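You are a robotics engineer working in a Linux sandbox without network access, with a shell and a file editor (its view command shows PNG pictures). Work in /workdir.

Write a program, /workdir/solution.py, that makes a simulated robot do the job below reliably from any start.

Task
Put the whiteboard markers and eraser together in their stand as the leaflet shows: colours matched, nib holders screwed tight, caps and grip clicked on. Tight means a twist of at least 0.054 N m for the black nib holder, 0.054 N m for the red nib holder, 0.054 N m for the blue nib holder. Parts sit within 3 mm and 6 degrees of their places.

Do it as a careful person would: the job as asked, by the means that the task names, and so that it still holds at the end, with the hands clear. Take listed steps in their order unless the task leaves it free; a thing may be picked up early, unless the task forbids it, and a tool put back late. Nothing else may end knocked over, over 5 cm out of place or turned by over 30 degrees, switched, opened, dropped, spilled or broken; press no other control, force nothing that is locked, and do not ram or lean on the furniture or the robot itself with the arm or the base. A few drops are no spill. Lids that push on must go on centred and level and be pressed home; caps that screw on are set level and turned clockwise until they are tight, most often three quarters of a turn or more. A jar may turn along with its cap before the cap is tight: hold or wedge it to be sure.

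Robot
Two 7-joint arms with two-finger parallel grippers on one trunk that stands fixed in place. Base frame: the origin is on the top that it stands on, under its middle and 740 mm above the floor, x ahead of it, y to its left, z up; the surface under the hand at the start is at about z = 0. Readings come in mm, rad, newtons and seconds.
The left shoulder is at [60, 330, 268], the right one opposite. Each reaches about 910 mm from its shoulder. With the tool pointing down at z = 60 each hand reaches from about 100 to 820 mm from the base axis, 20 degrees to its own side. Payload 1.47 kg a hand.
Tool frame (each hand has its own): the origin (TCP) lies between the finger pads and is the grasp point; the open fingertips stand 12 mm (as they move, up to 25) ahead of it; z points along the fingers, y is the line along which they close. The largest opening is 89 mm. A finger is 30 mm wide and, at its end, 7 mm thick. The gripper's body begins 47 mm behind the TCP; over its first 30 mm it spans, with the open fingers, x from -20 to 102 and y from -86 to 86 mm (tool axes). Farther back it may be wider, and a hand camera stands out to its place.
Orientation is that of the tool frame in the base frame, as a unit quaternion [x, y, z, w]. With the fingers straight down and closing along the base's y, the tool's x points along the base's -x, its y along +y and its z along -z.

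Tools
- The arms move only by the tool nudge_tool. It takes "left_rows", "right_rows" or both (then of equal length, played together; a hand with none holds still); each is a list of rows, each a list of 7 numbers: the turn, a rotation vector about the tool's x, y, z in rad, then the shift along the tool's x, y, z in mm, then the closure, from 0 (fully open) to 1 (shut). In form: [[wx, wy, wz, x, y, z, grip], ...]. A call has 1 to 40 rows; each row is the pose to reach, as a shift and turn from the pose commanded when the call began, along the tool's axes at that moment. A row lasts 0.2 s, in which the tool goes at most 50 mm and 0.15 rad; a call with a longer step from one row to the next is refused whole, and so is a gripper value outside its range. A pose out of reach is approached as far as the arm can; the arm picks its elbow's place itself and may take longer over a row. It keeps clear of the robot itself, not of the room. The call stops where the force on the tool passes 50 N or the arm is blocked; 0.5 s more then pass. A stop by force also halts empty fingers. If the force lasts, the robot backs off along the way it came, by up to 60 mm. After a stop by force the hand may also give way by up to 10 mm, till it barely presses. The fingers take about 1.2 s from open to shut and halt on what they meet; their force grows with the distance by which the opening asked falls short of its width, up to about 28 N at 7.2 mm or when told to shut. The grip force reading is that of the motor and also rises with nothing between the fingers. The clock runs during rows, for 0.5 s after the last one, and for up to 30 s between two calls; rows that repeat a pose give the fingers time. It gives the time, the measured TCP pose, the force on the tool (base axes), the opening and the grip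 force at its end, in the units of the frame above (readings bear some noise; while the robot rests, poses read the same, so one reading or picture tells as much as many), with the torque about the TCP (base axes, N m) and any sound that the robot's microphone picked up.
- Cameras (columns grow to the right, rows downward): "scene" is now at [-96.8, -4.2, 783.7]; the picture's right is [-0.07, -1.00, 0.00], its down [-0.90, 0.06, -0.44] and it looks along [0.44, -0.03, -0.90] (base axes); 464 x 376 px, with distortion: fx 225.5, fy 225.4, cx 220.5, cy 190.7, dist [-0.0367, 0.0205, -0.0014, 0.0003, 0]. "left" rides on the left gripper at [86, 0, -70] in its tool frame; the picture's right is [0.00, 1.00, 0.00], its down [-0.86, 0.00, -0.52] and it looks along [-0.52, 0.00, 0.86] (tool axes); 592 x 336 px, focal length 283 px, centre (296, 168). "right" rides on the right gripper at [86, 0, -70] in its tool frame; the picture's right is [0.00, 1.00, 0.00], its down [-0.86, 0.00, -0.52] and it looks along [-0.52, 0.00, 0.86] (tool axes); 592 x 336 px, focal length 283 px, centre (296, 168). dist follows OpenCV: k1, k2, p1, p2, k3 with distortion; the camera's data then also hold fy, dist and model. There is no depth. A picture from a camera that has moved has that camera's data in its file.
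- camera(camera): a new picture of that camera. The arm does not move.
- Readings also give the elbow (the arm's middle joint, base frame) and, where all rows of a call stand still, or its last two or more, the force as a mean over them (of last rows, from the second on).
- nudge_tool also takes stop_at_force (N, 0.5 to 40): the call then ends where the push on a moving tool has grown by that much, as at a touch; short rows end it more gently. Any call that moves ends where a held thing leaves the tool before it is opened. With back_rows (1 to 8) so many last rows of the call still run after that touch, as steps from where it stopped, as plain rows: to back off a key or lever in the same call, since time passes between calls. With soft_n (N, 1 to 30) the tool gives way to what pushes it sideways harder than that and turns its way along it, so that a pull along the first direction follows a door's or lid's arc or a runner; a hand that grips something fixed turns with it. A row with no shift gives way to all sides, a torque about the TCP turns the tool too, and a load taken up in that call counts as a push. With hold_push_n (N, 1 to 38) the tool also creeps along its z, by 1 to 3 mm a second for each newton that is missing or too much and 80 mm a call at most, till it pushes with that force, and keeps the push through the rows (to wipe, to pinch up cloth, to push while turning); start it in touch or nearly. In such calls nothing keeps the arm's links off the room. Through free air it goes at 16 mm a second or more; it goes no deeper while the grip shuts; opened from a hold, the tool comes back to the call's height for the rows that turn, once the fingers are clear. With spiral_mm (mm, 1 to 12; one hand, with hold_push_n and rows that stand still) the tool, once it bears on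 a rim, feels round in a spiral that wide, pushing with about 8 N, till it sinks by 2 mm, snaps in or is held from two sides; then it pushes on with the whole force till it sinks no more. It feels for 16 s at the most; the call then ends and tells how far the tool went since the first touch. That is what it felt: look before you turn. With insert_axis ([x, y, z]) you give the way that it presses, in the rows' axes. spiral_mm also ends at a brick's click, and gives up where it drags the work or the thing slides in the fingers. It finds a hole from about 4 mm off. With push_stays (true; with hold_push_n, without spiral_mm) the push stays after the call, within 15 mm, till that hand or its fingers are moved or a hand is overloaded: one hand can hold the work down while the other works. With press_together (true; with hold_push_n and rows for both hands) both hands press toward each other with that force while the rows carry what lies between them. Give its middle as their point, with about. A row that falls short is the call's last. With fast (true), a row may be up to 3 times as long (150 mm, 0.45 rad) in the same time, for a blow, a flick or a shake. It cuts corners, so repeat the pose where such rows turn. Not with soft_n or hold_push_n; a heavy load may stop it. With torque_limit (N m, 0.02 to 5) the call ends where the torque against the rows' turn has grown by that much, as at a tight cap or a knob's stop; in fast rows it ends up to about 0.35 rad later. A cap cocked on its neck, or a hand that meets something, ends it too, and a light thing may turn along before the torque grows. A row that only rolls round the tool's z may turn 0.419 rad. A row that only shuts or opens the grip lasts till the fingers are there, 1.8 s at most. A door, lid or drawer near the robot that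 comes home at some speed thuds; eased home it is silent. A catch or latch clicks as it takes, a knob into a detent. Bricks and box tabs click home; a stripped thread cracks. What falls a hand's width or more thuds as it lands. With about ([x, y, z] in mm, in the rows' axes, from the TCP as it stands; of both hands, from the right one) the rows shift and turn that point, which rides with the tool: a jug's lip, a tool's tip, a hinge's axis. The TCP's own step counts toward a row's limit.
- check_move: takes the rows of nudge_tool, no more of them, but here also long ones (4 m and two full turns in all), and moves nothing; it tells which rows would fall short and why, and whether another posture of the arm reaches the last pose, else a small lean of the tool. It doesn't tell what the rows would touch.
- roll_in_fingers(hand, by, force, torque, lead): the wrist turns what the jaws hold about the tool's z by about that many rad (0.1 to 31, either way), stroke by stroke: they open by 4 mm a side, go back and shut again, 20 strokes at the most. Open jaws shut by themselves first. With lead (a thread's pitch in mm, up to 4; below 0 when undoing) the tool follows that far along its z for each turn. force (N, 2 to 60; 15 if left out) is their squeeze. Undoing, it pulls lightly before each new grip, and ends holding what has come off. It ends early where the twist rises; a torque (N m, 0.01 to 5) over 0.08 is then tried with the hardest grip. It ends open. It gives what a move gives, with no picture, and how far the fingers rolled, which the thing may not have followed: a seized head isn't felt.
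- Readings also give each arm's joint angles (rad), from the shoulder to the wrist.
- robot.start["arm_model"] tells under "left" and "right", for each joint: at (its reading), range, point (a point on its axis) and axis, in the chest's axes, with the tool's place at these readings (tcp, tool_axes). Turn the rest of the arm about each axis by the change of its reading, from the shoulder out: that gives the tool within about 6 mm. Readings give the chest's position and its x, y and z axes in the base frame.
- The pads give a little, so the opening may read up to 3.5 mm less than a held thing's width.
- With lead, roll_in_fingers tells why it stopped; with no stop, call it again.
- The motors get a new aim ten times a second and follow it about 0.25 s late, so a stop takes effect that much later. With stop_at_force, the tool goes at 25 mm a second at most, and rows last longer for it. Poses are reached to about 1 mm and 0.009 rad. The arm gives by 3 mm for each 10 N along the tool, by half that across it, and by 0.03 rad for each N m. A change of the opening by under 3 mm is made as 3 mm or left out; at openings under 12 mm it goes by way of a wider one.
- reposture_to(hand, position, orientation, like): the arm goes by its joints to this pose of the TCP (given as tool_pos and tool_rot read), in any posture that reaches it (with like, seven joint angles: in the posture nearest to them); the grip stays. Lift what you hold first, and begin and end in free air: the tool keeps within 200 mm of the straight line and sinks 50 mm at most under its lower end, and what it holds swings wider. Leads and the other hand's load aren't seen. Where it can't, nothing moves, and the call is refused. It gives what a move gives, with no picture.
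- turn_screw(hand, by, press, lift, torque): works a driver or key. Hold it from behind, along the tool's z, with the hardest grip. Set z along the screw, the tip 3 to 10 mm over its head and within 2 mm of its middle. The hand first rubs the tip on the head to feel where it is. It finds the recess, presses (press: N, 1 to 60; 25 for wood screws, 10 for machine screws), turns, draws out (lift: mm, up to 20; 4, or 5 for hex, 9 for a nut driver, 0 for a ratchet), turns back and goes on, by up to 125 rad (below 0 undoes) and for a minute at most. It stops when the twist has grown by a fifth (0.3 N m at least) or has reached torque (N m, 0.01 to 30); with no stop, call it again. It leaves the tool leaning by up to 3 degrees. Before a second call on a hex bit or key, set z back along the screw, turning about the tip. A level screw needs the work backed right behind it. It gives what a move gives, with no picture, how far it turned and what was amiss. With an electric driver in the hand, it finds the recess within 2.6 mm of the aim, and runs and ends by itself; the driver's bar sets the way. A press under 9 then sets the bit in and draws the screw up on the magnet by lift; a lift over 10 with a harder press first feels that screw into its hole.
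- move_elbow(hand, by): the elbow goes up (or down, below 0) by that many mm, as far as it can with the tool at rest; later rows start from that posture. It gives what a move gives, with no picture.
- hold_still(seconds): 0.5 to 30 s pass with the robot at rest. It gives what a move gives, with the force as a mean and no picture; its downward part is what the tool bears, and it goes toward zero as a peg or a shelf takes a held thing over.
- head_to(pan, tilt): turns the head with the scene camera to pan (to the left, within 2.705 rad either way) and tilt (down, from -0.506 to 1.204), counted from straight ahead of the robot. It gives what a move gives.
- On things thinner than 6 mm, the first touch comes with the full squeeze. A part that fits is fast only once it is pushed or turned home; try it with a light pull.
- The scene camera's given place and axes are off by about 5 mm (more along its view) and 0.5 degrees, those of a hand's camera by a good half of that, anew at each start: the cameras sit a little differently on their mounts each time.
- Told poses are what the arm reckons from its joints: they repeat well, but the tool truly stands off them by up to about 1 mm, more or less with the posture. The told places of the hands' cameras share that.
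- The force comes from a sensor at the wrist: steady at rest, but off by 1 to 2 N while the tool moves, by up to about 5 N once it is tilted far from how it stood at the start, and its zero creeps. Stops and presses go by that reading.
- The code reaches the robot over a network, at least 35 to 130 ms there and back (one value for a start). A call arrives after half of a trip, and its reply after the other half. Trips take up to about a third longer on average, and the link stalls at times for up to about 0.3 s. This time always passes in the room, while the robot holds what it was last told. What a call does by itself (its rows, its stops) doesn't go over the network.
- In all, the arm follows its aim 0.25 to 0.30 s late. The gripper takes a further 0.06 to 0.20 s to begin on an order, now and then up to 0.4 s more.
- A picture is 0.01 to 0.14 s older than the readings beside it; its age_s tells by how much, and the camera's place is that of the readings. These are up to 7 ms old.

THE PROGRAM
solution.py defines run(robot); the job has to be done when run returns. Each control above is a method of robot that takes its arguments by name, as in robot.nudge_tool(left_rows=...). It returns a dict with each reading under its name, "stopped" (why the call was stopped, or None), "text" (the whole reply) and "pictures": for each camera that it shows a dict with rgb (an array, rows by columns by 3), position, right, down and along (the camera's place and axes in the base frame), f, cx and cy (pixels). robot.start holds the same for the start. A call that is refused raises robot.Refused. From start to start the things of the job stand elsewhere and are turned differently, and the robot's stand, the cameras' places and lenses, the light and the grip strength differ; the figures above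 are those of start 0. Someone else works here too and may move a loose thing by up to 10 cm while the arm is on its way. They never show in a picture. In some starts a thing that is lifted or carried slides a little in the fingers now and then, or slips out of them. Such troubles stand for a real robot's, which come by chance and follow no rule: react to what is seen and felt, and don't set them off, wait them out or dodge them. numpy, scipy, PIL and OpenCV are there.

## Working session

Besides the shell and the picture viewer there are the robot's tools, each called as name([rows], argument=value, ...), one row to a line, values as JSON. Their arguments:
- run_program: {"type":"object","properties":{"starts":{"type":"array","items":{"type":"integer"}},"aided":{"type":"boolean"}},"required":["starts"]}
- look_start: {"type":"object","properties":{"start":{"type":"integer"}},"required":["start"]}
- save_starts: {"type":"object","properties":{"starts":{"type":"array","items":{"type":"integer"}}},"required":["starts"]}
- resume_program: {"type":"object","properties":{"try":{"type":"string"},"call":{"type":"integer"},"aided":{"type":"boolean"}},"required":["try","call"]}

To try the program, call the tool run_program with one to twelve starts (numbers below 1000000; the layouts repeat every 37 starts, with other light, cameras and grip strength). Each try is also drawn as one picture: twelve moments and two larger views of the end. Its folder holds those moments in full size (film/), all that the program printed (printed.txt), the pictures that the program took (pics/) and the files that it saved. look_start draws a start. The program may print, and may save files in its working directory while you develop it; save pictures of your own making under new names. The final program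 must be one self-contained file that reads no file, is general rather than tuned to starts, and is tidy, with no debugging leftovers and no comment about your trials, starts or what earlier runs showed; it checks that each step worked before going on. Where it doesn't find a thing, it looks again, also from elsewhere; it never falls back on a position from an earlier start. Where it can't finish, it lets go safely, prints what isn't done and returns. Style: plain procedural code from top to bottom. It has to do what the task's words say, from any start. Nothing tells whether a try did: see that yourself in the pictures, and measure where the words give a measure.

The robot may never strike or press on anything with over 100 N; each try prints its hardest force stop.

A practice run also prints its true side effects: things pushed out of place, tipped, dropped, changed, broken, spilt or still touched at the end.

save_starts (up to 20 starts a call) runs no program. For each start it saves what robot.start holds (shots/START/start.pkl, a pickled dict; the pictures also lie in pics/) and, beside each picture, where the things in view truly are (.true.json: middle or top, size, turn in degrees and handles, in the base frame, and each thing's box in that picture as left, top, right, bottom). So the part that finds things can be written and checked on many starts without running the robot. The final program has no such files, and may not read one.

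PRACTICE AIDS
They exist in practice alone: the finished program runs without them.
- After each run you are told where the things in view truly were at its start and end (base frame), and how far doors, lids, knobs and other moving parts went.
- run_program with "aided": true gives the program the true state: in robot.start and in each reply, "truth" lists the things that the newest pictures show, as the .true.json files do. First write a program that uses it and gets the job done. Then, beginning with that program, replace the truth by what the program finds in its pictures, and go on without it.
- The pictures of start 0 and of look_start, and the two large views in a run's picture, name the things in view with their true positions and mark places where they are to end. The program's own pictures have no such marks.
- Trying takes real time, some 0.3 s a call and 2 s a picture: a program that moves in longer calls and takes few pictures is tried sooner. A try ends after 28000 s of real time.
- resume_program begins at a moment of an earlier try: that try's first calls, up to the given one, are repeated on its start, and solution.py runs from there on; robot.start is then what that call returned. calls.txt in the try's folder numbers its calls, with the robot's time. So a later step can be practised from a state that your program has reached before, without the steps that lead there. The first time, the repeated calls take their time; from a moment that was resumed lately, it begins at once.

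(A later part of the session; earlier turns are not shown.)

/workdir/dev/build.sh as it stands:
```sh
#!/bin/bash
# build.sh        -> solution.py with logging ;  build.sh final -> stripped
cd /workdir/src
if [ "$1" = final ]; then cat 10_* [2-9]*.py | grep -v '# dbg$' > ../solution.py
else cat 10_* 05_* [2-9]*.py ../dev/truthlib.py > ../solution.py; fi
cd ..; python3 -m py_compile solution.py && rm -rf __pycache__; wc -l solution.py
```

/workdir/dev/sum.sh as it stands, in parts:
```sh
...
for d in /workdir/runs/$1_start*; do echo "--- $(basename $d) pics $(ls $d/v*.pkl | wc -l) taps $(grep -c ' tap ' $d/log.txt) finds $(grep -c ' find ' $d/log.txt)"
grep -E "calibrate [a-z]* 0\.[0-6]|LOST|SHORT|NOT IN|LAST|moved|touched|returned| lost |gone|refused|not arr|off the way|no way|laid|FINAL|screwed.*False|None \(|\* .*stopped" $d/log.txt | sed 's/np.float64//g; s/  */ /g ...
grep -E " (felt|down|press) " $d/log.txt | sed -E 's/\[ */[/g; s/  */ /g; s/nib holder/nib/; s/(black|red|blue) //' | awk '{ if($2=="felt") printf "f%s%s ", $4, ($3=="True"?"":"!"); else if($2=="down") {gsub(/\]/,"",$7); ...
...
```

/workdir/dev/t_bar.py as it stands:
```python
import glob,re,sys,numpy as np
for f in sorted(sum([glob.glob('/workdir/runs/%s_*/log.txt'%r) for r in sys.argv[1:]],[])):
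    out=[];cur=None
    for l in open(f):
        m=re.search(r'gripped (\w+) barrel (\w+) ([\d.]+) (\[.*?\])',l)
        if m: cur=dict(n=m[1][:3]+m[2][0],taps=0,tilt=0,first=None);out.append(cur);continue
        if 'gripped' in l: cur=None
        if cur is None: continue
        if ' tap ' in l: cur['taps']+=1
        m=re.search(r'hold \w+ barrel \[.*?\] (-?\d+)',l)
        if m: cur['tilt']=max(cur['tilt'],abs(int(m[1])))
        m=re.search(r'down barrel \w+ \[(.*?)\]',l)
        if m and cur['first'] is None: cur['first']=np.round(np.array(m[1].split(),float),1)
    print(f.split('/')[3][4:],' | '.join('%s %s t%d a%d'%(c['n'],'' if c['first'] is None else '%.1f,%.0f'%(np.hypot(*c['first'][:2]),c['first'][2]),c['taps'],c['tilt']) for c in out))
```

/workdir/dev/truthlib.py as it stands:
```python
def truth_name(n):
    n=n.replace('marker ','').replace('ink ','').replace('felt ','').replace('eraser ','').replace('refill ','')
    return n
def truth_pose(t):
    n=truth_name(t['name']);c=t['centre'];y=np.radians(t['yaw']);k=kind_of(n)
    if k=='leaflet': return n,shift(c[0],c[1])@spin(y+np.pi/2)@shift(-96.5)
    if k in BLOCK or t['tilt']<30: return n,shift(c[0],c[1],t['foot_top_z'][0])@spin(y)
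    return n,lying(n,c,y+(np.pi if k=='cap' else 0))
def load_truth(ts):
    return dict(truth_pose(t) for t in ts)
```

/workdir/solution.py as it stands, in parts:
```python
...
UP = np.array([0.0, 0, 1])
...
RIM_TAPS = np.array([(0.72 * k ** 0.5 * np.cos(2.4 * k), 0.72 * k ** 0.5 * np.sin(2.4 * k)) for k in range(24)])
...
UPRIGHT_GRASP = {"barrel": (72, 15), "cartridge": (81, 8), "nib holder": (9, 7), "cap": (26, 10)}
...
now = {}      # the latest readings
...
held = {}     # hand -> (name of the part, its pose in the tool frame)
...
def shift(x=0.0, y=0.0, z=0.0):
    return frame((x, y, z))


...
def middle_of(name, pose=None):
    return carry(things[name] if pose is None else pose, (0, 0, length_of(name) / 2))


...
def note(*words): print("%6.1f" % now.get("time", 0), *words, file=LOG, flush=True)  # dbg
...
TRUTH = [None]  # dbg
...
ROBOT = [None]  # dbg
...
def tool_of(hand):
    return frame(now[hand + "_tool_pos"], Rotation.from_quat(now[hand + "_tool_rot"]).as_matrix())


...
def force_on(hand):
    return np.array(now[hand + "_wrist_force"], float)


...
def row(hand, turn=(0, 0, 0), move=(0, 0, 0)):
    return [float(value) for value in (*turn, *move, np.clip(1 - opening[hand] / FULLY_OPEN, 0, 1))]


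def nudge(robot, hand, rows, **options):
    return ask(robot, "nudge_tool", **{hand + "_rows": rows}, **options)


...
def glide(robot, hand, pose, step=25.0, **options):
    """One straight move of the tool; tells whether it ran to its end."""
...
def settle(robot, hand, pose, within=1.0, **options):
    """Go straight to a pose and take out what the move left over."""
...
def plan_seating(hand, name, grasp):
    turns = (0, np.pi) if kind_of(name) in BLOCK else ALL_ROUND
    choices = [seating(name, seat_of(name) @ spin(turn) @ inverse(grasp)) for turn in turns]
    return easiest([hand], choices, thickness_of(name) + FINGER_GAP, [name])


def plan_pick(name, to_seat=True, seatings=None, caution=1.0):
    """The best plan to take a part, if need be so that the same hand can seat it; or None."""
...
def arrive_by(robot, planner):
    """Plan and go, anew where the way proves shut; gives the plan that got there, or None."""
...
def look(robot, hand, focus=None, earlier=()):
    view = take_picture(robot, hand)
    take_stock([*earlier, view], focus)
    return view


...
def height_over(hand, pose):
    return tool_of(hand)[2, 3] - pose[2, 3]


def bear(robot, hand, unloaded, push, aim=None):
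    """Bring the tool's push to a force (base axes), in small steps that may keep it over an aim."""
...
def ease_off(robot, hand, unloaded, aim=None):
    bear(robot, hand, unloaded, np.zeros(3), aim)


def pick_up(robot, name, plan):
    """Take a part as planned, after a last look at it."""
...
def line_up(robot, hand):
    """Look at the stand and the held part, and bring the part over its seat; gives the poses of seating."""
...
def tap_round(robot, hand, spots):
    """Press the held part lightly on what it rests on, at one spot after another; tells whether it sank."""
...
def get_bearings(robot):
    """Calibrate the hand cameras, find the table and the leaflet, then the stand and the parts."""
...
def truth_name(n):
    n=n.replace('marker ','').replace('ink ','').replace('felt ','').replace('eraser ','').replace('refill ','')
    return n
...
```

```bash
cd /workdir; for s in 58 59; do grep -E "^ *[0-9.]+ (T|tool) " runs/034_start$s/log.txt | sed 's/  */ /g' | cut -c1-190; done; python3 dev/t_bar.py 033 030
```

```text
 87.0 tool [-0.57 0.82 0. 0.82 0.57 0. 0. 0. -1. ] grasp [-0. -0. 63.3]
 98.1 T [0. 0.] [0.2 0.5] h0 27.5 h1 27.7 F [-0.8 -1.9 5.9] M [-140. 10. -10.] c [ 6.8 -3.2] tw 27.8 [0.7 0.5 4.9] tw 26.9 [-1.7 0.7 3.6] 
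 109.0 T [0.5 0.6] [0.6 1.1] h0 27.4 h1 27.4 F [-0.7 -1.6 5.7] M [-50. -10. -10.] c [9. 8.8] tw 27.6 [-0.6 0.8 4.3] tw 27.5 [-1.1 -0.6 5.3] 
 120.1 T [-0.2 0.8] [-0.6 0.6] h0 27.8 h1 27.7 F [-0.3 -1.4 5.8] M [-130. 30. -20.] c [-2. -7.1] tw 27.7 [0.2 0.9 4.7] tw 27.6 [-0.3 -0.6 5.5] [-2.94 0.03 -0.7 ] 1 w 20.9
 131.1 T [-0.8 0.2] [-0.4 0.4] h0 27.4 h1 27.5 F [-0.6 -1.5 5.6] M [-120. -20. -20.] c [10.2 -4.4] tw 27.6 [0.1 1. 4.3] tw 27.5 [-1. -1.1 5.4] 
 142.0 T [-0.5 -0.6] [-1. -0.7] h0 27.7 h1 27.6 F [-0.3 -1.7 6.1] M [-140. 90. 10.] c [-11.8 -5.6] tw 27.7 [ 1.2 -1.5 5.6] tw 27.6 [-0.5 0.6 4.4] 
 152.0 T [ 0.2 -0.8] [ 0.6 -0.8] h0 27.8 h1 27.6 F [-0.6 -1.6 5.6] M [-60. 0. -10.] c [6.2 7.7] tw 27.5 [0.1 1.3 4. ] tw 27.4 [-1.3 0. 5.7] 
 161.9 T [ 0.8 -0.2] [0.8 0.8] h0 27.7 h1 27.7 F [-0.6 -1.2 5.6] M [-110. 10. -20.] c [ 5.1 -5.6] tw 27.4 [-0.1 1.4 4.3] tw 27.4 [-1.1 -1.4 5.9] [-2.99 -0.07 -0.59] 1 w 20.9
 173.7 T [0.5 1.5] [0.1 1.6] h0 27.6 h1 27.6 F [-0.6 -0.6 5.2] M [-10. 20. 0.] c [2.9 5.4] tw 27.5 [0.4 1. 4.7] tw 23.9 [-1. 1.9 0.2] 
 183.3 T [-0.7 1.4] [-0.8 1.8] h0 26.1 h1 23.9 F [-1.6 2.1 0.9] M [110. 90. 0.] c [ 12.4 -25.4] tw 23.7 [-0.5 2.4 -0.5] tw 23.2 [-0.8 1.2 0.2] 
 189.3 T [-1.5 0.5] [-1.6 1.3] h0 15.9 
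 200.2 T [-1.4 -0.7] [-1.4 0.5] h0 23.5 h1 23.4 F [-0.6 0.2 5.7] M [-10. 80. 0.] c [-7.4 -4.1] tw 20.4 [ 1.2 3.5 -0.6] tw 19.9 [ 0.1 2. -0.2] 
 209.9 T [-0.5 -1.5] [-1.2 -0.9] h0 25.0 h1 21.6 F [-0.4 2.7 0.9] M [130. -10. 0.] c [ 39.2 -45.6] tw 21.5 [0.6 2. 0. ] tw 21.2 [ 0.2 1.7 -0.4] 
 222.2 T [ 0.7 -1.4] [ 0.8 -0.7] h0 27.5 h1 27.5 F [-0.5 -2.1 6.1] M [-60. -10. -10.] c [ 6.7 12.2] tw 27.4 [1.2 0.3 4. ] tw 27.4 [-0.2 -1.3 5.3] 
 233.1 T [ 1.5 -0.5] [ 1.9 -0.5] h0 27.7 h1 27.6 F [-0.6 -1.7 6. ] M [-140. -20. -20.] c [10. -5.6] tw 27.5 [0.2 1. 4.2] tw 27.6 [-0.8 -2.1 6.1] 
 243.0 T [1.4 0.7] [1.6 1.7] h0 27.6 h1 27.2 F [-0.7 -1.7 5.9] M [-130. -50. -10.] c [15.4 -3.5] tw 27.2 [-0.1 0.8 4.3] tw 27.2 [-0.6 -1.7 5.8] 
 253.0 T [-1.2 2.3] [-1.4 2.8] h0 27.2 h1 27.2 F [-0.6 -1.7 6.1] M [-100. -20. -20.] c [9.2 1. ] tw 27.2 [-0.4 -1.8 5.8] tw 27.4 [-0.3 -2.2 6.5] 
 264.0 T [-2.5 0.8] [-2.8 0.1] h0 27.3 h1 27.1 F [-0.1 -1.7 6.2] M [-120. 110. 20.] c [-16.8 -2.1] tw 27.4 [-0.8 -1.6 5.7] tw 27.4 [-0.1 -0.9 5.4] 
 269.7 T [-2.3 -1.2] [-1.6 -0.7] h0 16.9 
 279.9 T [-0.8 -2.5] [-1.4 -1.8] h0 19.4 h1 16.8 F [ 0.1 0.2 -0.1] M [-10. 20. 0.] c [262.9 226.4] tw 16.9 [0.4 2.1 0.1] tw 16.7 [-0.3 1.5 0.5] 
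 290.3 T [ 1.2 -2.3] [ 1.8 -3.3] h0 27.7 h1 27.4 F [-0.4 -1.8 6.1] M [-140. 10. -20.] c [ 2.5 -4.3] tw 27.4 [1.4 0.2 4.8] tw 27.4 [-1.4 -1.2 6.4] 
 300.3 T [ 2.5 -0.8] [ 2.5 -0.6] h0 27.4 h1 27.4 F [-0.7 -1.8 6.3] M [-180. 0. -20.] c [ 6.6 -10.7] tw 27.6 [1.1 0.3 4.5] tw 27.5 [-1.2 -1.2 6.3] 
 310.4 T [2.3 1.2] [2.6 1.4] h0 27.3 h1 27.4 F [-0.7 -1.7 6.2] M [-150. -40. -20.] c [13.2 -6.8] tw 27.4 [0.5 0.8 4.7] tw 27.4 [-1. -1.5 6.1] 
 320.4 T [0.8 2.5] [0.6 2.6] h0 27.3 h1 27.3 F [-0.6 -0.3 5.6] M [-80. 40. 0.] c [ -0.4 -10.7] tw 27.5 [0.6 1.5 4.4] tw 27.3 [-1. -1.9 6.7] 
 329.9 T [0. 0.] [-0.7 -0.5] h0 26.1 h1 22.3 F [-0.2 -0.4 -0.1] M [ 0. -10. 10.] c [-226.4 -253.4] tw 22.4 [-0.2 -0.4 0. ] tw 22.5 [-0.6 -0.8 0.3] 
 67.7 tool [ 0.89 0.35 0.28 0.34 -0.94 0.1 0.3 0. -0.96] grasp [-18.32 0. 60.53]
 73.8 T [0. 0.] [ 1.4 -0.3] h0 15.9 
 84.1 T [0.5 0.6] [ 0.5 -0.2] h0 26.8 h1 24.5 F [ 1.9 -1.2 1.7] M [ 40. -60. 20.] c [-36.2 67.6] tw 21.5 [ 1.4 -6.1 0.7] tw 24.0 [-0.8 1.5 0.3] 
 95.9 T [-0.2 0.8] [-0.4 0.7] h0 28.1 h1 27.7 F [-0.7 1.4 3.7] M [ 50. -30. -20.] c [ 19.5 -10.9] tw 22.5 [ 0.4 -5. -0.1] tw 25.8 [-0.4 2.5 0.4] 
 108.1 T [-0.8 0.2] [-0.9 1.6] h0 24.4 h1 24.4 F [-0.4 0.9 5.2] M [-30. 60. 0.] c [ -7.1 -17.1] tw 18.2 [-0.5 -6. 0.5] tw 21.0 [-0.4 2. -0.1] 
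 120.9 T [-0.5 -0.6] [-0.2 -0.5] h0 28.5 h1 28.4 F [-0.1 -1.8 5.8] M [-110. 50. 10.] c [-7.9 0.6] tw 23.1 [-0.1 -4.5 0.2] tw 26.0 [-0.1 2.7 0.1] 
 132.8 T [ 0.2 -0.8] [-0.4 -0.7] h0 28.5 h1 28.4 F [-0.4 -2. 6.1] M [-110. 30. 20.] c [-1.1 2.4] tw 22.9 [-0.1 -6. 1.2] tw 25.8 [-1.4 2.6 0.6] 
 146.6 T [ 0.8 -0.2] [ 1.6 -0.4] h0 28.5 h1 28.5 F [-0.5 -1.5 6.1] M [-160. 50. 10.] c [ -3.1 -10.8] tw 27.6 [-1.2 -4.2 7.6] tw 25.9 [-1.2 2.8 1.5] 
 158.4 T [0.5 1.5] [-0.3 2.2] h0 26.7 h1 24.3 F [0.5 0.5 2.4] M [-70. 80. -10.] c [-47. -42.3] tw 20.8 [ 0.4 -5.2 0.2] tw 24.1 [-0.3 2.5 0.4] 
 170.4 T [-0.7 1.4] [-0.7 2.1] h0 28.3 h1 28.3 F [ 0.4 -1.5 6. ] M [-160. 160. 10.] c [-31.2 -10.9] tw 22.5 [-0.1 -5.4 1.5] tw 25.3 [-0.2 3.3 0.6] 
 183.4 T [-1.5 0.5] [-2. 0.2] h0 28.5 h1 28.5 F [-0.5 -1.8 6.6] M [-120. 70. 10.] c [-6.3 -0.9] tw 25.7 [ 0.5 -6.4 6. ] tw 25.9 [ 1.2 3.5 -0.2] 
 197.1 T [-1.4 -0.7] [-1.5 -0.3] h0 28.4 h1 28.0 F [ 0.1 -1.9 6.3] M [-120. 110. 30.] c [-18.8 -0.4] tw 25.7 [ 1.7 -4.7 3.9] tw 25.8 [1.3 4.1 0.2] 
 210.7 T [-0.5 -1.5] [-0.3 -1.2] h0 28.0 h1 28.0 F [ 0.1 -2.2 5.7] M [-100. 110. 40.] c [-20.2 7.2] tw 23.6 [ 0.4 -1.6 -0.3] tw 26.6 [-0.4 5.1 -0.7] 
 222.8 T [ 0.7 -1.4] [ 0.5 -1. ] h0 28.1 h1 28.1 F [-0.5 -1.5 5.3] M [-110. 50. 10.] c [-3.9 -3.4] tw 27.4 [-0.4 -3. 6. ] tw 27.5 [-1.1 2.3 3.8] 
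 234.6 T [ 1.5 -0.5] [0.8 0. ] h0 27.9 h1 28.0 F [-0.6 -0.3 5.3] M [-140. 20. -20.] c [ 2.8 -23.4] tw 27.9 [-0.2 -3.2 7.9] tw 27.2 [-1.8 2.4 4. ] 
 246.4 T [1.4 0.7] [1.3 0.6] h0 27.9 h1 27.9 F [ 0.4 -1.8 5.3] M [-120. 130. 30.] c [-29.6 -1.6] tw 27.6 [ 0.4 -2.5 5.8] tw 27.4 [-1.7 0.6 4.8] 
 258.1 T [-1.2 2.3] [-2.2 2.3] h0 23.5 h1 23.4 F [-0.2 0.3 5.7] M [-130. -10. -10.] c [ 4. -26.2] tw 17.4 [ 1.3 -4.1 0. ] tw 20.7 [ 0.4 2.3 -0.8] 
 268.3 T [-2.5 0.8] [-2.7 1.7] h0 26.8 h1 24.0 F [-0.2 2.1 1.1] M [200. 10. 20.] c [ 1.8 60.7] tw 21.0 [ 0.8 -5. 0. ] tw 23.6 [1.2 1.3 0.3] 
 281.4 T [-2.3 -1.2] [-2. -0.8] h0 27.7 h1 27.6 F [-0.4 -0.8 6.4] M [-230. 80. 0.] c [ -8.8 -28.1] tw 22.9 [-0.2 -2.6 -0.1] tw 25.5 [-0.7 4.7 -0.6] 
 295.4 T [-0.8 -2.5] [-0.6 -2.1] h0 27.9 h1 27.9 F [-0.5 -0.3 6. ] M [-160. 40. -10.] c [ -2. -23.7] tw 26.3 [-1.7 -3. 5.8] tw 25.5 [-1.7 5.9 1.5] 
 307.5 T [ 1.2 -2.3] [ 1.4 -2.2] h0 27.5 h1 27.7 F [-0.4 -1.2 6.3] M [-240. 70. -20.] c [ -7.5 -25.8] tw 27.3 [-1.1 -3.3 6.8] tw 27.0 [-3.2 2.9 4.4] 
 318.4 T [ 2.5 -0.8] [ 2.3 -0.1] h0 27.4 h1 27.1 F [-0.9 -1.5 5.3] M [-180. -20. -20.] c [ 14.2 -16. ] tw 27.1 [-0.6 -3.2 7.6] tw 26.9 [-1.4 0.9 4.1] 
 330.5 T [2.3 1.2] [1.9 1.4] h0 27.1 h1 27.1 F [-0.2 -1.5 5.1] M [50. 90. 50.] c [-15.7 27.9] tw 27.0 [-0.9 -3.7 7.8] tw 26.9 [-1.7 0.2 4.9] 
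 342.5 T [0.8 2.5] [1.2 3.4] h0 26.7 h1 26.7 F [-0.3 -1.8 5.7] M [-40. 70. 20.] c [-9.6 12.5] tw 27.0 [ 1.2 -3.4 7.6] tw 26.9 [1.3 0.7 5.4] [-2.21 -0.11 -2.09] 3 w 20.3
 353.7 T [0. 0.] [0.1 0.4] h0 26.9 h1 26.9 F [-1.3 -0.3 5.3] M [-60. -40. -10.] c [22.6 -8.2] tw 26.6 [-0.7 -2.7 7.6] tw 26.2 [-1.8 1.7 4.3] 
start38 blar 0.4,26 t4 a0 | redl 0.6,26 t2 a0 | blur 0.4,27 t3 a0
start41 blal 0.3,1 t0 a0 | redl 0.5,24 t2 a0 | blul 0.4,-1 t0 a0
start43 blar 0.3,24 t5 a0 | redr 0.4,25 t2 a0 | blur 0.8,26 t1 a0
start44 blar 1.8,-0 t0 a0 | redr 0.4,24 t9 a0 | blul 0.2,24 t2 a0
start46 blar 0.4,0 t0 a0 | redr 0.4,-0 t0 a0 | blur 0.6,26 t1 a0
start47 blar 0.4,0 t0 a0 | redl 0.3,-0 t0 a0 | blur 0.4,-0 t0 a0
start48 blal 1.0,27 t4 a0 | redl 1.1,27 t60 a0 | blul 1.0,27 t1 a0
start49 blal 0.3,24 t3 a0 | redl 0.9,0 t0 a0 | blul 0.3,24 t5 a0
start51 blal 0.3,27 t1 a0 | redl 0.7,27 t2 a0 | blul 0.2,0 t0 a0
start52 blar 0.9,18 t2 a0 | redr 0.9,24 t69 a28 | redr 0.4,28 t3 a0 | blul 0.6,29 t3 a0
start55 blal 0.3,24 t3 a0 | redl 0.6,-0 t0 a0 | blul 1.1,27 t1 a0
start56 blal 0.8,-0 t0 a0 | redl 0.5,-0 t0 a0 | blul 0.5,-1 t0 a0
start57 blal 0.7,-1 t0 a0 | redl 0.8,26 t4 a0 | blul 0.4,26 t3 a0
start58 blar 0.6,0 t0 a0 | redr 0.6,-1 t0 a0 | blul 0.3,23 t49 a4
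start59 blal 0.2,0 t0 a0 | redl 0.9,28 t161 a47 | redr  t0 a0 | blul 0.6,28 t5 a0 | redr  t0 a0
start62 blal 0.8,6 t0 a0 | redl 0.7,1 t0 a0 | blul 0.5,28 t11 a0
```

```bash
cd /workdir; cat > dev/exp_bar2.py <<'EOF'


def TILT(hand):
    name, grasp = held[hand]; mine = tool_of(hand) @ grasp
    for t in [t for t in TRUTH[0] or [] if truth_name(t["name"]) == name]:
        return "%s %.1f" % ((tool_of(hand)[:3, :3].T @ (np.array(t["centre"]) - middle_of(name, mine))).round(1), t["tilt"])
    return "?"


def STAND():
    return [np.array(t["centre"])[:2] for t in TRUTH[0] or [] if truth_name(t["name"]) == "stand"]


def wriggle(robot, hand, unloaded, let_go):
    grasp, out = held[hand][1], ""
    for turn in (0.3, -0.3, -0.3, 0.3) * 2:
        bear(robot, hand, unloaded, -5 * UP)
        out += " %.1f" % height_over(hand, let_go)
        if height_over(hand, let_go) < 18:
            break
        nudge(robot, hand, [row(hand, turn * k / 3 * grasp[:3, 2]) for k in (1, 2, 3)], about=[float(v) for v in grasp[:3, 3]])
    return out


def run(robot):
    ROBOT[0] = robot
    UPRIGHT_GRASP["barrel"] = (62, 24)
    get_bearings(robot)
    name = "red barrel"
    plan = plan_pick(name); hand = plan[1]
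    assert pick_up(robot, name, plan)
    grasp = held[hand][1]
    plan = arrive_by(robot, lambda: plan_seating(hand, name, grasp)); settle(robot, hand, plan[3][1])
    for k, r in enumerate((0, 1, 1, 1.5, 1.5, 2, 2, 2.5, 2.5, 3)):
        off = np.array([r * np.cos(2.4 * k + 1), r * np.sin(2.4 * k + 1), 0])
        for method in "TS" if k % 2 else "ST":
            settle(robot, hand, plan[3][1])
            poses = line_up(robot, hand)
            if not poses:
                note("T no poses"); return
            high, above, let_go = poses
            if k == 0: note("T tool", above[:3, :3].ravel(), "grasp", grasp[:3, 3])
            near = shift(z=-12) @ above
            glide(robot, hand, shift(*off) @ near); glide(robot, hand, shift(*off) @ near)
            t0, s0, F0 = now["time"], STAND(), force_on(hand)
            glide(robot, hand, shift(z=-40) @ tool_of(hand), 2.5, stop_at_force=3.5)
            out = "h0 %.1f" % height_over(hand, let_go)
            if height_over(hand, let_go) > 25.2:
                if method == "T":
                    tap_round(robot, hand, RIM_TAPS)
                else:
                    reply = nudge(robot, hand, [row(hand)] * 2, hold_push_n=6, spiral_mm=4, insert_axis=[float(v) for v in -grasp[:3, 2]])
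                    out += " (%s)" % str(reply and reply["stopped"])[:90]
                out += " h1 %.1f t %.0f F %s" % (height_over(hand, let_go), now["time"] - t0, (force_on(hand) - F0).round(1))
            if height_over(hand, let_go) > 9:
                out += " W" + wriggle(robot, hand, F0, let_go)
            ease_off(robot, hand, F0)
            s1 = STAND()
            note("T", method, off[:2].round(1), out, "end", (tool_of(hand) - let_go)[:3, 3].round(1), "t %.0f" % (now["time"] - t0), TILT(hand), "stand", s0 and s1 and (s1[0] - s0[0]).round(1))
            glide(robot, hand, shift(z=-height_over(hand, above)) @ tool_of(hand), 8)
    look(robot, hand)
EOF
dev/build.sh; cat dev/exp_bar2.py >> solution.py; python3 -c "import ast;ast.parse(open('solution.py').read())"
```

```text
2066 solution.py
```

run_program(starts=[58,59,52,48], aided=true)

```text
start 58: the program ran to its end; ended at 440 s after 366 calls; force stops 0; side effects: refill red barrel is still touched; picture: runs/035_start58/film.png
truly, at the start (base frame, mm): marker stand middle [273.0, 163.0, 18.0], turned 13.0 degrees; black marker barrel middle [285.0, 341.0, 48.0], turned -82.0 degrees; black ink cartridge middle [348.0, 295.0, 49.0], turned -82.0 degrees; red marker barrel middle [293.0, 287.0, 48.0], turned -82.0 degrees; red ink cartridge middle [332.0, 404.0, 49.0], turned -82.0 degrees; blue marker barrel middle [277.0, 395.0, 48.0], turned -82.0 degrees; blue ink cartridge middle [340.0, 349.0, 49.0], turned -82.0 degrees; felt pad middle [313.0, 12.0, 9.0], turned 161.0 degrees; black nib holder middle [433.0, -281.0, 9.0], turned 164.0 degrees; black marker cap middle [429.0, 38.0, 11.0], turned -43.0 degrees; red nib holder middle [179.0, -109.0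, 9.0], turned -123.0 degrees; red marker cap middle [329.0, -206.0, 11.0], turned -170.0 degrees; blue nib holder middle [256.0, -251.0, 9.0], turned -58.0 degrees; blue marker cap middle [482.0, -127.0, 11.0], turned -38.0 degrees; eraser grip middle [351.0, -106.0, 10.0], turned -162.0 degrees; leaflet middle [599.0, 197.0, 133.0], turned -94.0 degrees
truly, at the end (base frame, mm): marker stand middle [272.0, 156.0, 18.0], turned 15.0 degrees; black marker barrel middle [284.0, 342.0, 48.0], turned -82.0 degrees; black ink cartridge middle [347.0, 295.0, 49.0], turned -82.0 degrees; red marker barrel middle [209.0, 148.0, 100.0], turned -72.0 degrees; red ink cartridge middle [332.0, 404.0, 49.0], turned -82.0 degrees; blue marker barrel middle [277.0, 396.0, 48.0], turned -82.0 degrees; blue ink cartridge middle [340.0, 349.0, 49.0], turned -82.0 degrees; felt pad middle [313.0, 12.0, 9.0], turned 161.0 degrees; black nib holder middle [433.0, -281.0, 9.0], turned 164.0 degrees; black marker cap middle [429.0, 38.0, 11.0], turned -43.0 degrees; red nib holder middle [179.0, -109.0, 9.0], turned -123.0 degrees; red marker cap middle [329.0, -206.0, 11.0], turned -170.0 degrees; blue nib holder middle [256.0, -251.0, 9.0], turned -58.0 degrees; blue marker cap middle [482.0, -127.0, 11.0], turned -38.0 degrees; eraser grip middle [351.0, -106.0, 10.0], turned -162.0 degrees; refill rack middle [312.0, 345.0, 15.0], turned -82.0 degrees

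start 59: the program ran to its end; ended at 540 s after 420 calls; force stops 0; side effects: refill red barrel is still touched; picture: runs/035_start59/film.png
truly, at the start (base frame, mm): marker stand middle [227.0, 92.0, 18.0], turned -87.0 degrees; black ink cartridge middle [354.0, 346.0, 49.0], turned -92.0 degrees; red marker barrel middle [298.0, 348.0, 48.0], turned -92.0 degrees; red ink cartridge middle [358.0, 456.0, 49.0], turned -92.0 degrees; blue ink cartridge middle [356.0, 401.0, 49.0], turned -92.0 degrees; felt pad middle [393.0, -83.0, 9.0], turned -97.0 degrees; black nib holder middle [278.0, -146.0, 9.0], turned -47.0 degrees; black marker cap middle [239.0, -357.0, 11.0], turned -61.0 degrees; red nib holder middle [309.0, 36.0, 9.0], turned 72.0 degrees; red marker cap middle [149.0, -116.0, 11.0], turned -161.0 degrees; blue nib holder middle [18.0, -148.0, 9.0], turned 45.0 degrees; blue marker cap middle [102.0, 107.0, 11.0], turned -40.0 degrees; eraser grip middle [359.0, -226.0, 10.0], turned 107.0 degrees; leaflet middle [561.0, 221.0, 133.0], turned -95.0 degrees; refill rack middle [328.0, 402.0, 15.0], turned -92.0 degrees
truly, at the end (base frame, mm): marker stand middle [226.0, 86.0, 18.0], turned -87.0 degrees; black marker barrel middle [300.0, 403.0, 48.0], turned -92.0 degrees; black ink cartridge middle [354.0, 346.0, 49.0], turned -92.0 degrees; red marker barrel middle [230.0, 148.0, 100.0], turned -22.0 degrees; red ink cartridge middle [358.0, 456.0, 49.0], turned -92.0 degrees; blue ink cartridge middle [356.0, 401.0, 49.0], turned -92.0 degrees; felt pad middle [393.0, -83.0, 9.0], turned -97.0 degrees; black nib holder middle [278.0, -146.0, 9.0], turned -47.0 degrees; black marker cap middle [239.0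, -357.0, 11.0], turned -61.0 degrees; red nib holder middle [309.0, 36.0, 9.0], turned 72.0 degrees; red marker cap middle [149.0, -116.0, 11.0], turned -161.0 degrees; blue nib holder middle [18.0, -148.0, 9.0], turned 45.0 degrees; blue marker cap middle [102.0, 107.0, 11.0], turned -40.0 degrees; eraser grip middle [359.0, -226.0, 10.0], turned 107.0 degrees; refill rack middle [328.0, 402.0, 15.0], turned -92.0 degrees; leaflet middle [561.0, 221.0, 133.0], turned -95.0 degrees

start 52: the program ran to its end; ended at 477 s after 405 calls; force stops 0; side effects: refill red barrel is still touched; picture: runs/035_start52/film.png
truly, at the start (base frame, mm): marker stand middle [270.0, 80.0, 18.0], turned -88.0 degrees; black marker barrel middle [227.0, 392.0, 48.0], turned -90.0 degrees; black ink cartridge middle [283.0, 337.0, 49.0], turned -90.0 degrees; red marker barrel middle [227.0, 337.0, 48.0], turned -90.0 degrees; red ink cartridge middle [283.0, 447.0, 49.0], turned -90.0 degrees; blue marker barrel middle [227.0, 447.0, 48.0], turned -90.0 degrees; blue ink cartridge middle [283.0, 392.0, 49.0], turned -90.0 degrees; felt pad middle [373.0, 173.0, 9.0], turned 114.0 degrees; black nib holder middle [124.0, 21.0, 9.0], turned 144.0 degrees; black marker cap middle [281.0, -215.0, 11.0], turned 156.0 degrees; red nib holder middle [408.0, -167.0, 9.0], turned -104.0 degrees; red marker cap middle [453.0, -56.0, 11.0], turned 102.0 degrees; blue nib holder middle [384.0, -27.0, 9.0], turned -63.0 degrees; blue marker cap middle [176.0, -269.0, 11.0], turned 41.0 degrees; eraser grip middle [203.0, -177.0, 10.0], turned 108.0 degrees; leaflet middle [601.0, 226.0, 133.0], turned -99.0 degrees
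truly, at the end (base frame, mm): marker stand middle [271.0, 77.0, 18.0], turned -88.0 degrees; black marker barrel middle [227.0, 391.0, 48.0], turned -90.0 degrees; black ink cartridge middle [284.0, 337.0, 49.0], turned -89.0 degrees; red marker barrel middle [274.0, 135.0, 101.0], turned -133.0 degrees; red ink cartridge middle [283.0, 447.0, 49.0], turned -90.0 degrees; blue marker barrel middle [227.0, 446.0, 48.0], turned -90.0 degrees; blue ink cartridge middle [283.0, 392.0, 49.0], turned -90.0 degrees; felt pad middle [373.0, 173.0, 9.0], turned 114.0 degrees; black nib holder middle [124.0, 21.0, 9.0], turned 144.0 degrees; black marker cap middle [281.0, -215.0, 11.0], turned 156.0 degrees; red nib holder middle [408.0, -167.0, 9.0], turned -104.0 degrees; red marker cap middle [453.0, -56.0, 11.0], turned 102.0 degrees; blue nib holder middle [384.0, -27.0, 9.0], turned -63.0 degrees; blue marker cap middle [176.0, -269.0, 11.0], turned 41.0 degrees; eraser grip middle [203.0, -177.0, 10.0], turned 108.0 degrees; refill rack middle [255.0, 391.0, 15.0], turned -89.0 degrees

start 48: the program ran to its end; ended at 482 s after 375 calls; force stops 0; side effects: refill red barrel is still touched; picture: runs/035_start48/film.png
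truly, at the start (base frame, mm): marker stand middle [137.0, 77.0, 18.0], turned 81.0 degrees; black marker barrel middle [302.0, 338.0, 48.0], turned -69.0 degrees; black ink cartridge middle [374.0, 306.0, 49.0], turned -69.0 degrees; red marker barrel middle [321.0, 286.0, 48.0], turned -69.0 degrees; red ink cartridge middle [335.0, 409.0, 49.0], turned -69.0 degrees; blue ink cartridge middle [355.0, 357.0, 49.0], turned -69.0 degrees; felt pad middle [370.0, 68.0, 9.0], turned -5.0 degrees; black nib holder middle [284.0, -158.0, 9.0], turned -48.0 degrees; black marker cap middle [302.0, -58.0, 11.0], turned 150.0 degrees; red nib holder middle [402.0, -88.0, 9.0], turned -110.0 degrees; red marker cap middle [401.0, -186.0, 11.0], turned 88.0 degrees; blue nib holder middle [58.0, -148.0, 9.0], turned -49.0 degrees; blue marker cap middle [265.0, 105.0, 11.0], turned -151.0 degrees; eraser grip middle [155.0, -249.0, 10.0], turned 173.0 degrees; refill rack middle [328.0, 347.0, 15.0], turned -69.0 degrees; leaflet middle [608.0, 204.0, 133.0], turned -81.0 degrees
truly, at the end (base frame, mm): marker stand middle [136.0, 81.0, 18.0], turned 80.0 degrees; red marker barrel middle [113.0, 20.0, 101.0], turned -44.0 degrees; red ink cartridge middle [335.0, 409.0, 49.0], turned -70.0 degrees; felt pad middle [370.0, 68.0, 9.0], turned -5.0 degrees; black nib holder middle [284.0, -158.0, 9.0], turned -48.0 degrees; black marker cap middle [302.0, -58.0, 11.0], turned 150.0 degrees; red nib holder middle [402.0, -88.0, 9.0], turned -110.0 degrees; red marker cap middle [401.0, -186.0, 11.0], turned 88.0 degrees; blue nib holder middle [58.0, -148.0, 9.0], turned -49.0 degrees; eraser grip middle [155.0, -249.0, 10.0], turned 173.0 degrees; refill rack middle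 [328.0, 347.0, 15.0], turned -70.0 degrees
```

```bash
cd /workdir; for s in 58 59 52 48; do grep -E "^ *[0-9.]+ (T|tool) " runs/035_start$s/log.txt | sed 's/  */ /g; s/^ *[0-9.]* T //; s/stopped in row [0-9]* //' | cut -c1-200; done
```

```text
tool [ 0.43 0.9 0. 0.9 -0.43 0. 0. 0. -1. ] grasp [ 0. 0. 63.3]
S [0. 0.] h0 -0.3 end [ 0.6 -0. -0.3] t 4 [ 1.4 -0.3 -0.3] 0.0 stand [0. 0.]
tool [ 0.43 0.9 0. 0.9 -0.43 0. 0. 0. -1. ] grasp [ 0. 0. 63.3]
T [0. 0.] h0 26.9 h1 23.6 t 6 F [ 0. -0.2 0. ] W -0.4 end [-0.9 -1.1 -0.4] t 15 [ 2.2 0.3 -0.4] 1.0 stand [0. 0.]
T [-1. -0.3] h0 27.0 h1 23.8 t 6 F [ 1. -0.1 -0.2] W -0.6 end [-0.2 -1.6 -0.6] t 15 [ 2.5 -0.3 -0.6] 0.0 stand [0. 0.]
S [-1. -0.3] h0 26.5 ((right hand): it sank and bears again, or is held from two sides; the com) h1 -0.6 t 6 F [ 0. -0.1 0.6] end [-0.4 -0.6 -0.6] t 6 [ 2.4 -0. -0.6] 0.0 stand [0. 0.]
S [ 0.9 -0.5] h0 26.4 ((right hand): it sank and bears again, or is held from two sides; the com) h1 -0.4 t 7 F [0. 0.1 0.8] end [ 0.1 -0.7 -0.4] t 7 [ 1.6 -0.2 -0.4] 0.0 stand [0. 0.]
T [ 0.9 -0.5] h0 26.5 h1 23.1 t 9 F [-0.2 -0.1 0.3] W -0.4 end [-0.5 -1. -0.5] t 19 [ 1.9 0.1 -0.5] 1.0 stand [0. 0.]
T [-0.5 1.4] h0 27.5 h1 25.8 t 18 F [-1.3 -2.6 4.7] W -1.0 end [-0.4 -1.4 -1. ] t 30 [ 2.2 0.1 -1. ] 0.0 stand [0. 0.]
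S [-0.5 1.4] h0 26.9 ((right hand): it sank and bears again, or is held from two sides; the com) h1 -1.2 t 8 F [-0.3 -0.1 0.8] end [ 0.3 -1. -1.2] t 8 [ 2.2 -0.3 -1.2] 0.0 stand [0. 0.]
S [-0.6 -1.4] h0 -1.1 end [-0.5 -1.6 -1.1] t 4 [ 2.3 0.1 -1.1] 0.0 stand [0. 0.]
T [-0.6 -1.4] h0 -1.1 end [-0.5 -1.4 -1.1] t 4 [ 1.9 0.1 -1.1] 0.0 stand [0. 0.]
T [1.8 0.8] h0 27.0 h1 23.1 t 22 F [-0.1 0. 0.1] W -1.6 end [-0.2 -0.6 -1.7] t 31 [ 2.3 0.1 -1.7] 0.0 stand [0. 0.]
S [1.8 0.8] h0 26.2 ((right hand): it sank and bears again, or is held from two sides; the com) h1 -1.4 t 8 F [0. 0. 1.] end [-1. -0.4 -1.4] t 8 [ 1.6 0.1 -1.4] 1.0 stand [-1. 0.]
S [-1.9 0.6] h0 26.1 ((right hand): it sank and bears again, or is held from two sides; the com) h1 -1.7 t 7 F [-0.3 -0.2 0.4] end [-0.1 -0.6 -1.7] t 7 [ 1.6 0.3 -1.7] 0.0 stand [0. 0.]
T [-1.9 0.6] h0 26.2 h1 22.7 t 11 F [ 0.7 -0.5 -0.2] W -1.9 end [-0.4 -0.3 -1.9] t 20 [ 1.3 0.2 -1.9] 0.0 stand [0. 0.]
T [ 1.2 -2.2] h0 26.3 h1 22.8 t 4 F [-0.3 0.7 0. ] W -1.8 end [-0.7 -1.4 -1.6] t 14 [ 1.9 0.3 -1.6] 0.0 stand [0. 0.]
S [ 1.2 -2.2] h0 25.9 ((right hand): it sank and bears again, or is held from two sides; the com) h1 -2.2 t 9 F [-0.1 -0.3 0.7] end [ 0. -1.8 -2.2] t 9 [ 1.8 -0.3 -2.2] 1.0 stand [0. 0.]
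S [0.5 2.4] h0 25.9 ((right hand): it sank and bears again, or is held from two sides; the com) h1 -2.1 t 10 F [0.1 0. 0.4] end [-0.6 -0.8 -2.1] t 10 [ 1.9 0.1 -2.1] 1.0 stand [0. 0.]
T [0.5 2.4] h0 25.8 h1 23.9 t 27 F [-0.2 -1.2 3.1] W 23.9 -2.8 end [ 0.3 -1.2 -3. ] t 37 [ 2. 0.1 -3. ] 0.0 stand [0. 0.]
T [-2.5 -1.7] h0 25.0 W 25.0 24.0 -2.7 end [-0.8 -1.4 -2.7] t 16 [ 1.8 -0.2 -2.7] 0.0 stand [0. 0.]
S [-2.5 -1.7] h0 25.3 ((right hand): it sank and bears again, or is held from two sides; the com) h1 -2.8 t 8 F [-0.8 -0.4 0.3] end [-0.5 -1. -2.8] t 8 [ 2.3 0.1 -2.8] 1.0 stand [0. 0.]
tool [-0.56 0.81 -0.17 0.77 0.59 0.24 0.3 -0. -0.96] grasp [-18.32 0. 60.53]
S [0. 0.] h0 26.4 (None) h1 -0.7 t 22 F [ 2.7 -0.3 2.2] end [ 0.3 -1.9 -0.6] t 25 [-1.6 0.7 -1.1] 0.0 stand [ 1. -3.]
tool [-0.57 0.81 -0.17 0.77 0.59 0.24 0.3 -0. -0.96] grasp [-18.32 0. 60.53]
T [0. 0.] h0 26.1 h1 22.7 t 3 F [-0.8 0.8 0.6] W -0.6 end [-1.2 0.3 -0.6] t 14 [-1.8 0.2 -1.2] 0.0 stand [0. 0.]
T [-1. -0.3] h0 -0.7 end [-1.3 0.3 -0.7] t 4 [-1.8 0.9 -1.3] 0.0 stand [0. 0.]
S [-1. -0.3] h0 20.4 W -0.6 end [-0.5 0.6 -0.6] t 12 [-1.6 0.2 -1.2] 1.0 stand [0. 0.]
S [ 0.9 -0.5] h0 26.4 ((right hand): it sank and bears again, or is held from two sides; the com) h1 -0.6 t 7 F [-0.3 -0.8 1.1] end [-0.4 0.5 -0.6] t 7 [-1.3 0.6 -1.1] 1.0 stand [0. 0.]
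T [ 0.9 -0.5] h0 27.4 h1 23.0 t 18 F [-0.2 0.8 -0.1] W -1.0 end [-1.1 0.8 -1. ] t 28 [-1. -0.2 -1.4] 0.0 stand [0. 0.]
T [-0.5 1.4] h0 26.2 h1 23.0 t 6 F [-0.9 0.3 -0.1] W -1.0 end [-1.2 0.2 -1.1] t 18 [-1.6 -0.4 -1.7] 0.0 stand [0. 0.]
S [-0.5 1.4] h0 25.5 ((right hand): it sank and bears again, or is held from two sides; the com) h1 -1.0 t 6 F [-0.5 -0.2 0.6] end [-0.5 0.6 -1. ] t 6 [-2. 0.1 -1.7] 1.0 stand [0. 0.]
S [-0.6 -1.4] h0 26.8 ((right hand): it sank and bears again, or is held from two sides; the com) h1 -1.0 t 7 F [ 0.1 -0.4 0.7] end [-0.9 0.7 -1. ] t 7 [-2.1 0.4 -1.8] 1.0 stand [0. 0.]
T [-0.6 -1.4] h0 26.9 h1 24.0 t 3 F [0.2 2.4 1.2] W -0.9 end [-1. 0.4 -0.8] t 15 [-1.8 0.6 -1.5] 1.0 stand [0. 0.]
T [1.8 0.8] h0 26.8 h1 23.3 t 32 F [-0.5 0.7 0.5] W -1.7 end [-1.4 0.9 -1.4] t 43 [-1.4 -0.1 -1.9] 0.0 stand [0. 0.]
S [1.8 0.8] h0 26.4 ((right hand): it sank and bears again, or is held from two sides; the com) h1 -1.9 t 9 F [0.1 0.4 0.1] end [-0.9 1.1 -1.9] t 9 [-1.2 0.7 -2.4] 0.0 stand [0. 0.]
S [-1.9 0.6] h0 12.7 W -1.9 end [-2.5 0.8 -1.7] t 9 [-1.3 -0.1 -2.2] 1.0 stand [-1. 0.]
T [-1.9 0.6] h0 -1.9 end [-1.4 1.2 -1.9] t 4 [-1.2 0.8 -2.4] 1.0 stand [0. 0.]
T [ 1.2 -2.2] h0 26.1 h1 24.0 t 40 F [-0.7 1.7 3. ] W -2.5 end [-1.7 1.2 -2.5] t 51 [-0.7 0. -2.9] 1.0 stand [0. 0.]
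S [ 1.2 -2.2] h0 25.3 ((right hand): it sank and bears again, or is held from two sides; the com) h1 -2.7 t 9 F [ 0.2 -1. 0.6] end [-1.2 1.5 -2.7] t 9 [-1. 0.7 -3.2] 1.0 stand [0. 0.]
S [0.5 2.4] h0 25.1 W 25.1 25.2 -2.6 end [-2.3 1.2 -2.6] t 19 [-1.7 0.2 -3.3] 1.0 stand [0. 0.]
T [0.5 2.4] h0 25.5 h1 21.5 t 10 F [-0.5 0.6 -0.2] W 21.0 -2.7 end [-2.3 1.1 -2.6] t 24 [-0.9 -0. -3. ] 2.0 stand [0. 0.]
T [-2.5 -1.7] h0 25.1 W 25.0 23.7 -2.8 end [-0.9 1.4 -2.8] t 17 [-0.9 0.2 -3.3] 1.0 stand [0. 0.]
S [-2.5 -1.7] h0 24.9 W 24.9 -2.9 end [-1.6 1.2 -2.9] t 15 [-1.1 0.5 -3.4] 1.0 stand [0. 0.]
tool [ 0.91 0.29 0.28 0.28 -0.96 0.09 0.3 0. -0.96] grasp [-18.32 0. 60.53]
S [0. 0.] h0 27.5 ((right hand): it sank and bears again, or is held from two sides; the com) h1 -0.3 t 7 F [-0.2 -0.3 0.6] end [-0.6 1.9 -0.3] t 7 [ 0.3 0.3 -0.3] 1.0 stand [0. 0.]
tool [ 0.91 0.29 0.28 0.28 -0.96 0.09 0.3 0. -0.96] grasp [-18.32 0. 60.53]
T [0. 0.] h0 27.4 h1 24.3 t 12 F [-0.4 1.3 0.3] W -0.7 end [-1.1 1.8 -0.9] t 23 [-0.2 -0.1 -1. ] 0.0 stand [0. 0.]
T [-1. -0.3] h0 27.2 h1 23.8 t 4 F [1.3 2. 0.3] W -0.7 end [-1.6 1.7 -0.8] t 14 [ 0.2 -0.2 -0.8] 0.0 stand [0. 0.]
S [-1. -0.3] h0 27.3 ((right hand): it sank and bears again, or is held from two sides; the com) h1 -1.0 t 7 F [-0.1 -0.4 0.4] end [-1.1 2. -1. ] t 7 [-0. -0.3 -1.1] 0.0 stand [0. 0.]
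S [ 0.9 -0.5] h0 27.1 ((right hand): it sank and bears again, or is held from two sides; the com) h1 -0.9 t 8 F [-0.2 -0.4 1.3] end [-0.6 2.4 -0.9] t 8 [ 0.3 -0.1 -0.9] 0.0 stand [0. 0.]
T [ 0.9 -0.5] h0 27.0 h1 23.9 t 25 F [-0.7 1.3 0.5] W -1.6 end [-1.3 2. -1.7] t 36 [ 0. 0.1 -1.8] 0.0 stand [0. 0.]
T [-0.5 1.4] h0 25.6 h1 22.1 t 3 F [-0.5 -0.4 1.1] W -1.6 end [-0.4 1.9 -1.6] t 11 [ 0.5 -0.3 -1.6] 0.0 stand [0. 0.]
S [-0.5 1.4] h0 22.6 W -1.7 end [-0.6 1.3 -1.6] t 11 [ 0.5 -0.1 -1.6] 1.0 stand [ 0. -1.]
S [-0.6 -1.4] h0 26.2 ((right hand): it sank and bears again, or is held from two sides; the com) h1 -1.9 t 8 F [ 0.1 -0.7 0.6] end [-1.7 2.1 -1.9] t 8 [ 0.2 -0.6 -2. ] 0.0 stand [0. 0.]
T [-0.6 -1.4] h0 26.2 h1 24.6 t 20 F [-0.6 0.6 3.3] W 24.6 -1.9 end [-0.9 1.9 -1.5] t 31 [ 0.6 0.2 -2.5] 0.0 stand [0. 0.]
T [1.8 0.8] h0 25.8 h1 22.7 t 30 F [0.4 0.7 0. ] W -3.1 end [-0.5 1.7 -3. ] t 41 [ 0.6 -0.3 -3. ] 0.0 stand [0. 0.]
S [1.8 0.8] h0 25.1 W 25.1 25.1 25.1 25.1 24.9 24.9 24.9 25.0 end [ 1.5 1.4 25. ] t 13 [ 0.3 -0.1 -3.1] 0.0 stand [0. 0.]
S [-1.9 0.6] h0 25.1 W -3.0 end [-0.9 2.9 -3. ] t 12 [ 0.7 0.4 -3. ] 0.0 stand [0. 0.]
T [-1.9 0.6] h0 24.7 W 24.7 -3.0 end [-0.5 2.1 -3.1] t 14 [ 0.4 0.4 -3.2] 0.0 stand [0. 0.]
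T [ 1.2 -2.2] h0 24.8 W 24.9 24.9 25.0 24.9 25.0 24.9 24.9 24.9 end [ 2.8 -2.6 24.9] t 13 [ 0.7 -0.3 -3.1] 0.0 stand [0. 0.]
S [ 1.2 -2.2] h0 24.9 W 24.9 24.9 24.9 24.9 24.9 24.9 24.9 24.9 end [ 1.4 -2.7 24.8] t 13 [ 0.8 -0.2 -3.2] 1.0 stand [0. 0.]
S [0.5 2.4] h0 24.9 W 24.9 24.9 24.8 24.8 24.9 20.7 -3.1 end [-0.5 1.8 -3.4] t 21 [-0. -0.1 -3.6] 0.0 stand [0. 0.]
T [0.5 2.4] h0 -3.3 end [-0.4 3.1 -3.3] t 4 [ 0.8 -0.2 -3.3] 0.0 stand [0. 0.]
T [-2.5 -1.7] h0 24.8 W 24.8 24.8 24.8 24.8 24.8 24.8 25.0 24.7 end [-2.9 -2. 24.8] t 13 [ 0.3 -0.2 -3.3] 0.0 stand [1. 0.]
S [-2.5 -1.7] h0 24.8 W 24.8 24.8 24.8 24.8 24.8 24.8 24.8 24.8 end [-2.6 -2.1 24.8] t 13 [ 0.1 -0.1 -3.4] 0.0 stand [0. 0.]
tool [ 1. 0. 0. 0. -1. 0. 0. -0. -1.] grasp [-0. 0. 63.3]
S [0. 0.] h0 26.8 ((left hand): it sank and bears again, or is held from two sides; the comm) h1 -0.1 t 9 F [-0.1 -0.2 0.7] end [ 0. 0.1 -0.1] t 9 [-0.2 -0.9 -0.1] 1.0 stand [0. 1.]
tool [ 1. 0.01 0. 0.01 -1. 0. 0. -0. -1. ] grasp [-0. 0. 63.3]
T [0. 0.] h0 27.2 h1 24.1 t 4 F [-0.3 0.2 0.1] W -0.3 end [-0.3 0.8 -0.4] t 14 [ 0. -0.5 -0.4] 0.0 stand [0. 0.]
T [-1. -0.3] h0 23.6 W 23.6 -0.2 end [-1.1 0.4 0.4] t 14 [-0.2 -0.2 -0.6] 0.0 stand [0. 0.]
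S [-1. -0.3] h0 27.1 ((left hand): it sank and bears again, or is held from two sides; the comm) h1 -0.5 t 7 F [0.2 0.3 0.6] end [-0.7 -0.2 -0.5] t 7 [-0.2 -0.4 -0.5] 0.0 stand [0. 0.]
S [ 0.9 -0.5] h0 27.2 ((left hand): it sank and bears again, or is held from two sides; the comm) h1 -0.3 t 7 F [-0.2 0.3 0.8] end [-0.3 -0.7 -0.3] t 7 [-0.5 -0.7 -0.3] 0.0 stand [0. 0.]
T [ 0.9 -0.5] h0 27.2 h1 24.0 t 4 F [-0.2 0.1 0.3] W 23.4 -0.5 end [-0.5 0.9 0.1] t 20 [-0.1 -0.7 -0.9] 0.0 stand [0. 0.]
T [-0.5 1.4] h0 27.3 h1 24.2 t 3 F [ 1.4 -2.1 0.1] W 23.2 -0.6 end [-0.8 0.1 0. ] t 13 [-0.7 -0.4 -1. ] 0.0 stand [0. 0.]
S [-0.5 1.4] h0 26.0 ((left hand): it sank and bears again, or is held from two sides; the comm) h1 -1.9 t 9 F [0.4 0.3 1.3] end [ 0.5 -0.4 -1.9] t 9 [-1. -0.5 -1.9] 0.0 stand [0. 0.]
S [-0.6 -1.4] h0 25.7 ((left hand): it sank and bears again, or is held from two sides; the comm) h1 -2.0 t 6 F [0.2 0.4 0.9] end [-0.3 -0.5 -2. ] t 6 [-1.3 -0.8 -2. ] 0.0 stand [0. 0.]
T [-0.6 -1.4] h0 25.4 h1 22.7 t 8 F [ 0. 0.1 -0.7] W -1.9 end [ 0.3 -0.1 -1.1] t 17 [-0.7 -1.1 -2.1] 1.0 stand [0. 0.]
T [1.8 0.8] h0 26.0 h1 22.6 t 4 F [-1.1 -2. 0.6] W 21.6 -2.3 end [ 0.7 0.7 -1.5] t 15 [-0.8 -0.2 -2.5] 0.0 stand [0. 0.]
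S [1.8 0.8] h0 24.8 W 21.7 -2.2 end [ 0.7 1.3 -2. ] t 16 [-0.7 -0.5 -2. ] 1.0 stand [0. 0.]
S [-1.9 0.6] h0 25.5 ((left hand): it sank and bears again, or is held from two sides; the comm) h1 -2.2 t 8 F [0.2 0.4 0.6] end [ 1.1 -0.6 -2.2] t 8 [-0.7 -1.1 -2.2] 2.0 stand [0. 0.]
T [-1.9 0.6] h0 25.3 h1 22.4 t 24 F [ 0.6 -1.1 -0.1] W -2.4 end [ 1. -0.1 -1.5] t 33 [-0.8 -0.9 -2.5] 2.0 stand [0. 0.]
T [ 1.2 -2.2] h0 25.3 h1 21.3 t 12 F [-0.2 -0.1 0. ] W -2.9 end [ 1.2 0.4 -1.9] t 22 [-1.5 -0.3 -2.9] 2.0 stand [0. 0.]
S [ 1.2 -2.2] h0 24.9 W 24.9 24.8 24.8 24.9 24.9 24.8 24.9 24.9 end [-0.2 -0.8 24.8] t 14 [-1.1 -0.9 -3.2] 2.0 stand [0. 0.]
S [0.5 2.4] h0 24.9 W 20.9 -2.9 end [ 1. 1.1 -2.3] t 15 [-1.2 -0.6 -3.3] 2.0 stand [0. 0.]
T [0.5 2.4] h0 24.3 W 24.3 20.5 -2.8 end [ 1.1 0.9 -2.2] t 14 [-0.8 -0.3 -3.2] 2.0 stand [0. 0.]
T [-2.5 -1.7] h0 24.7 W 24.7 24.8 24.8 24.7 24.7 24.6 24.7 24.8 end [-3.2 1.1 25.4] t 15 [-1.3 -1.1 -3.6] 1.0 stand [0. 0.]
S [-2.5 -1.7] h0 24.7 W 24.7 24.7 24.8 24.8 24.7 24.6 24.6 24.7 end [-2.4 -2. 25.7] t 13 [-1.2 -0.4 -3.3] 2.0 stand [0. 0.]
```

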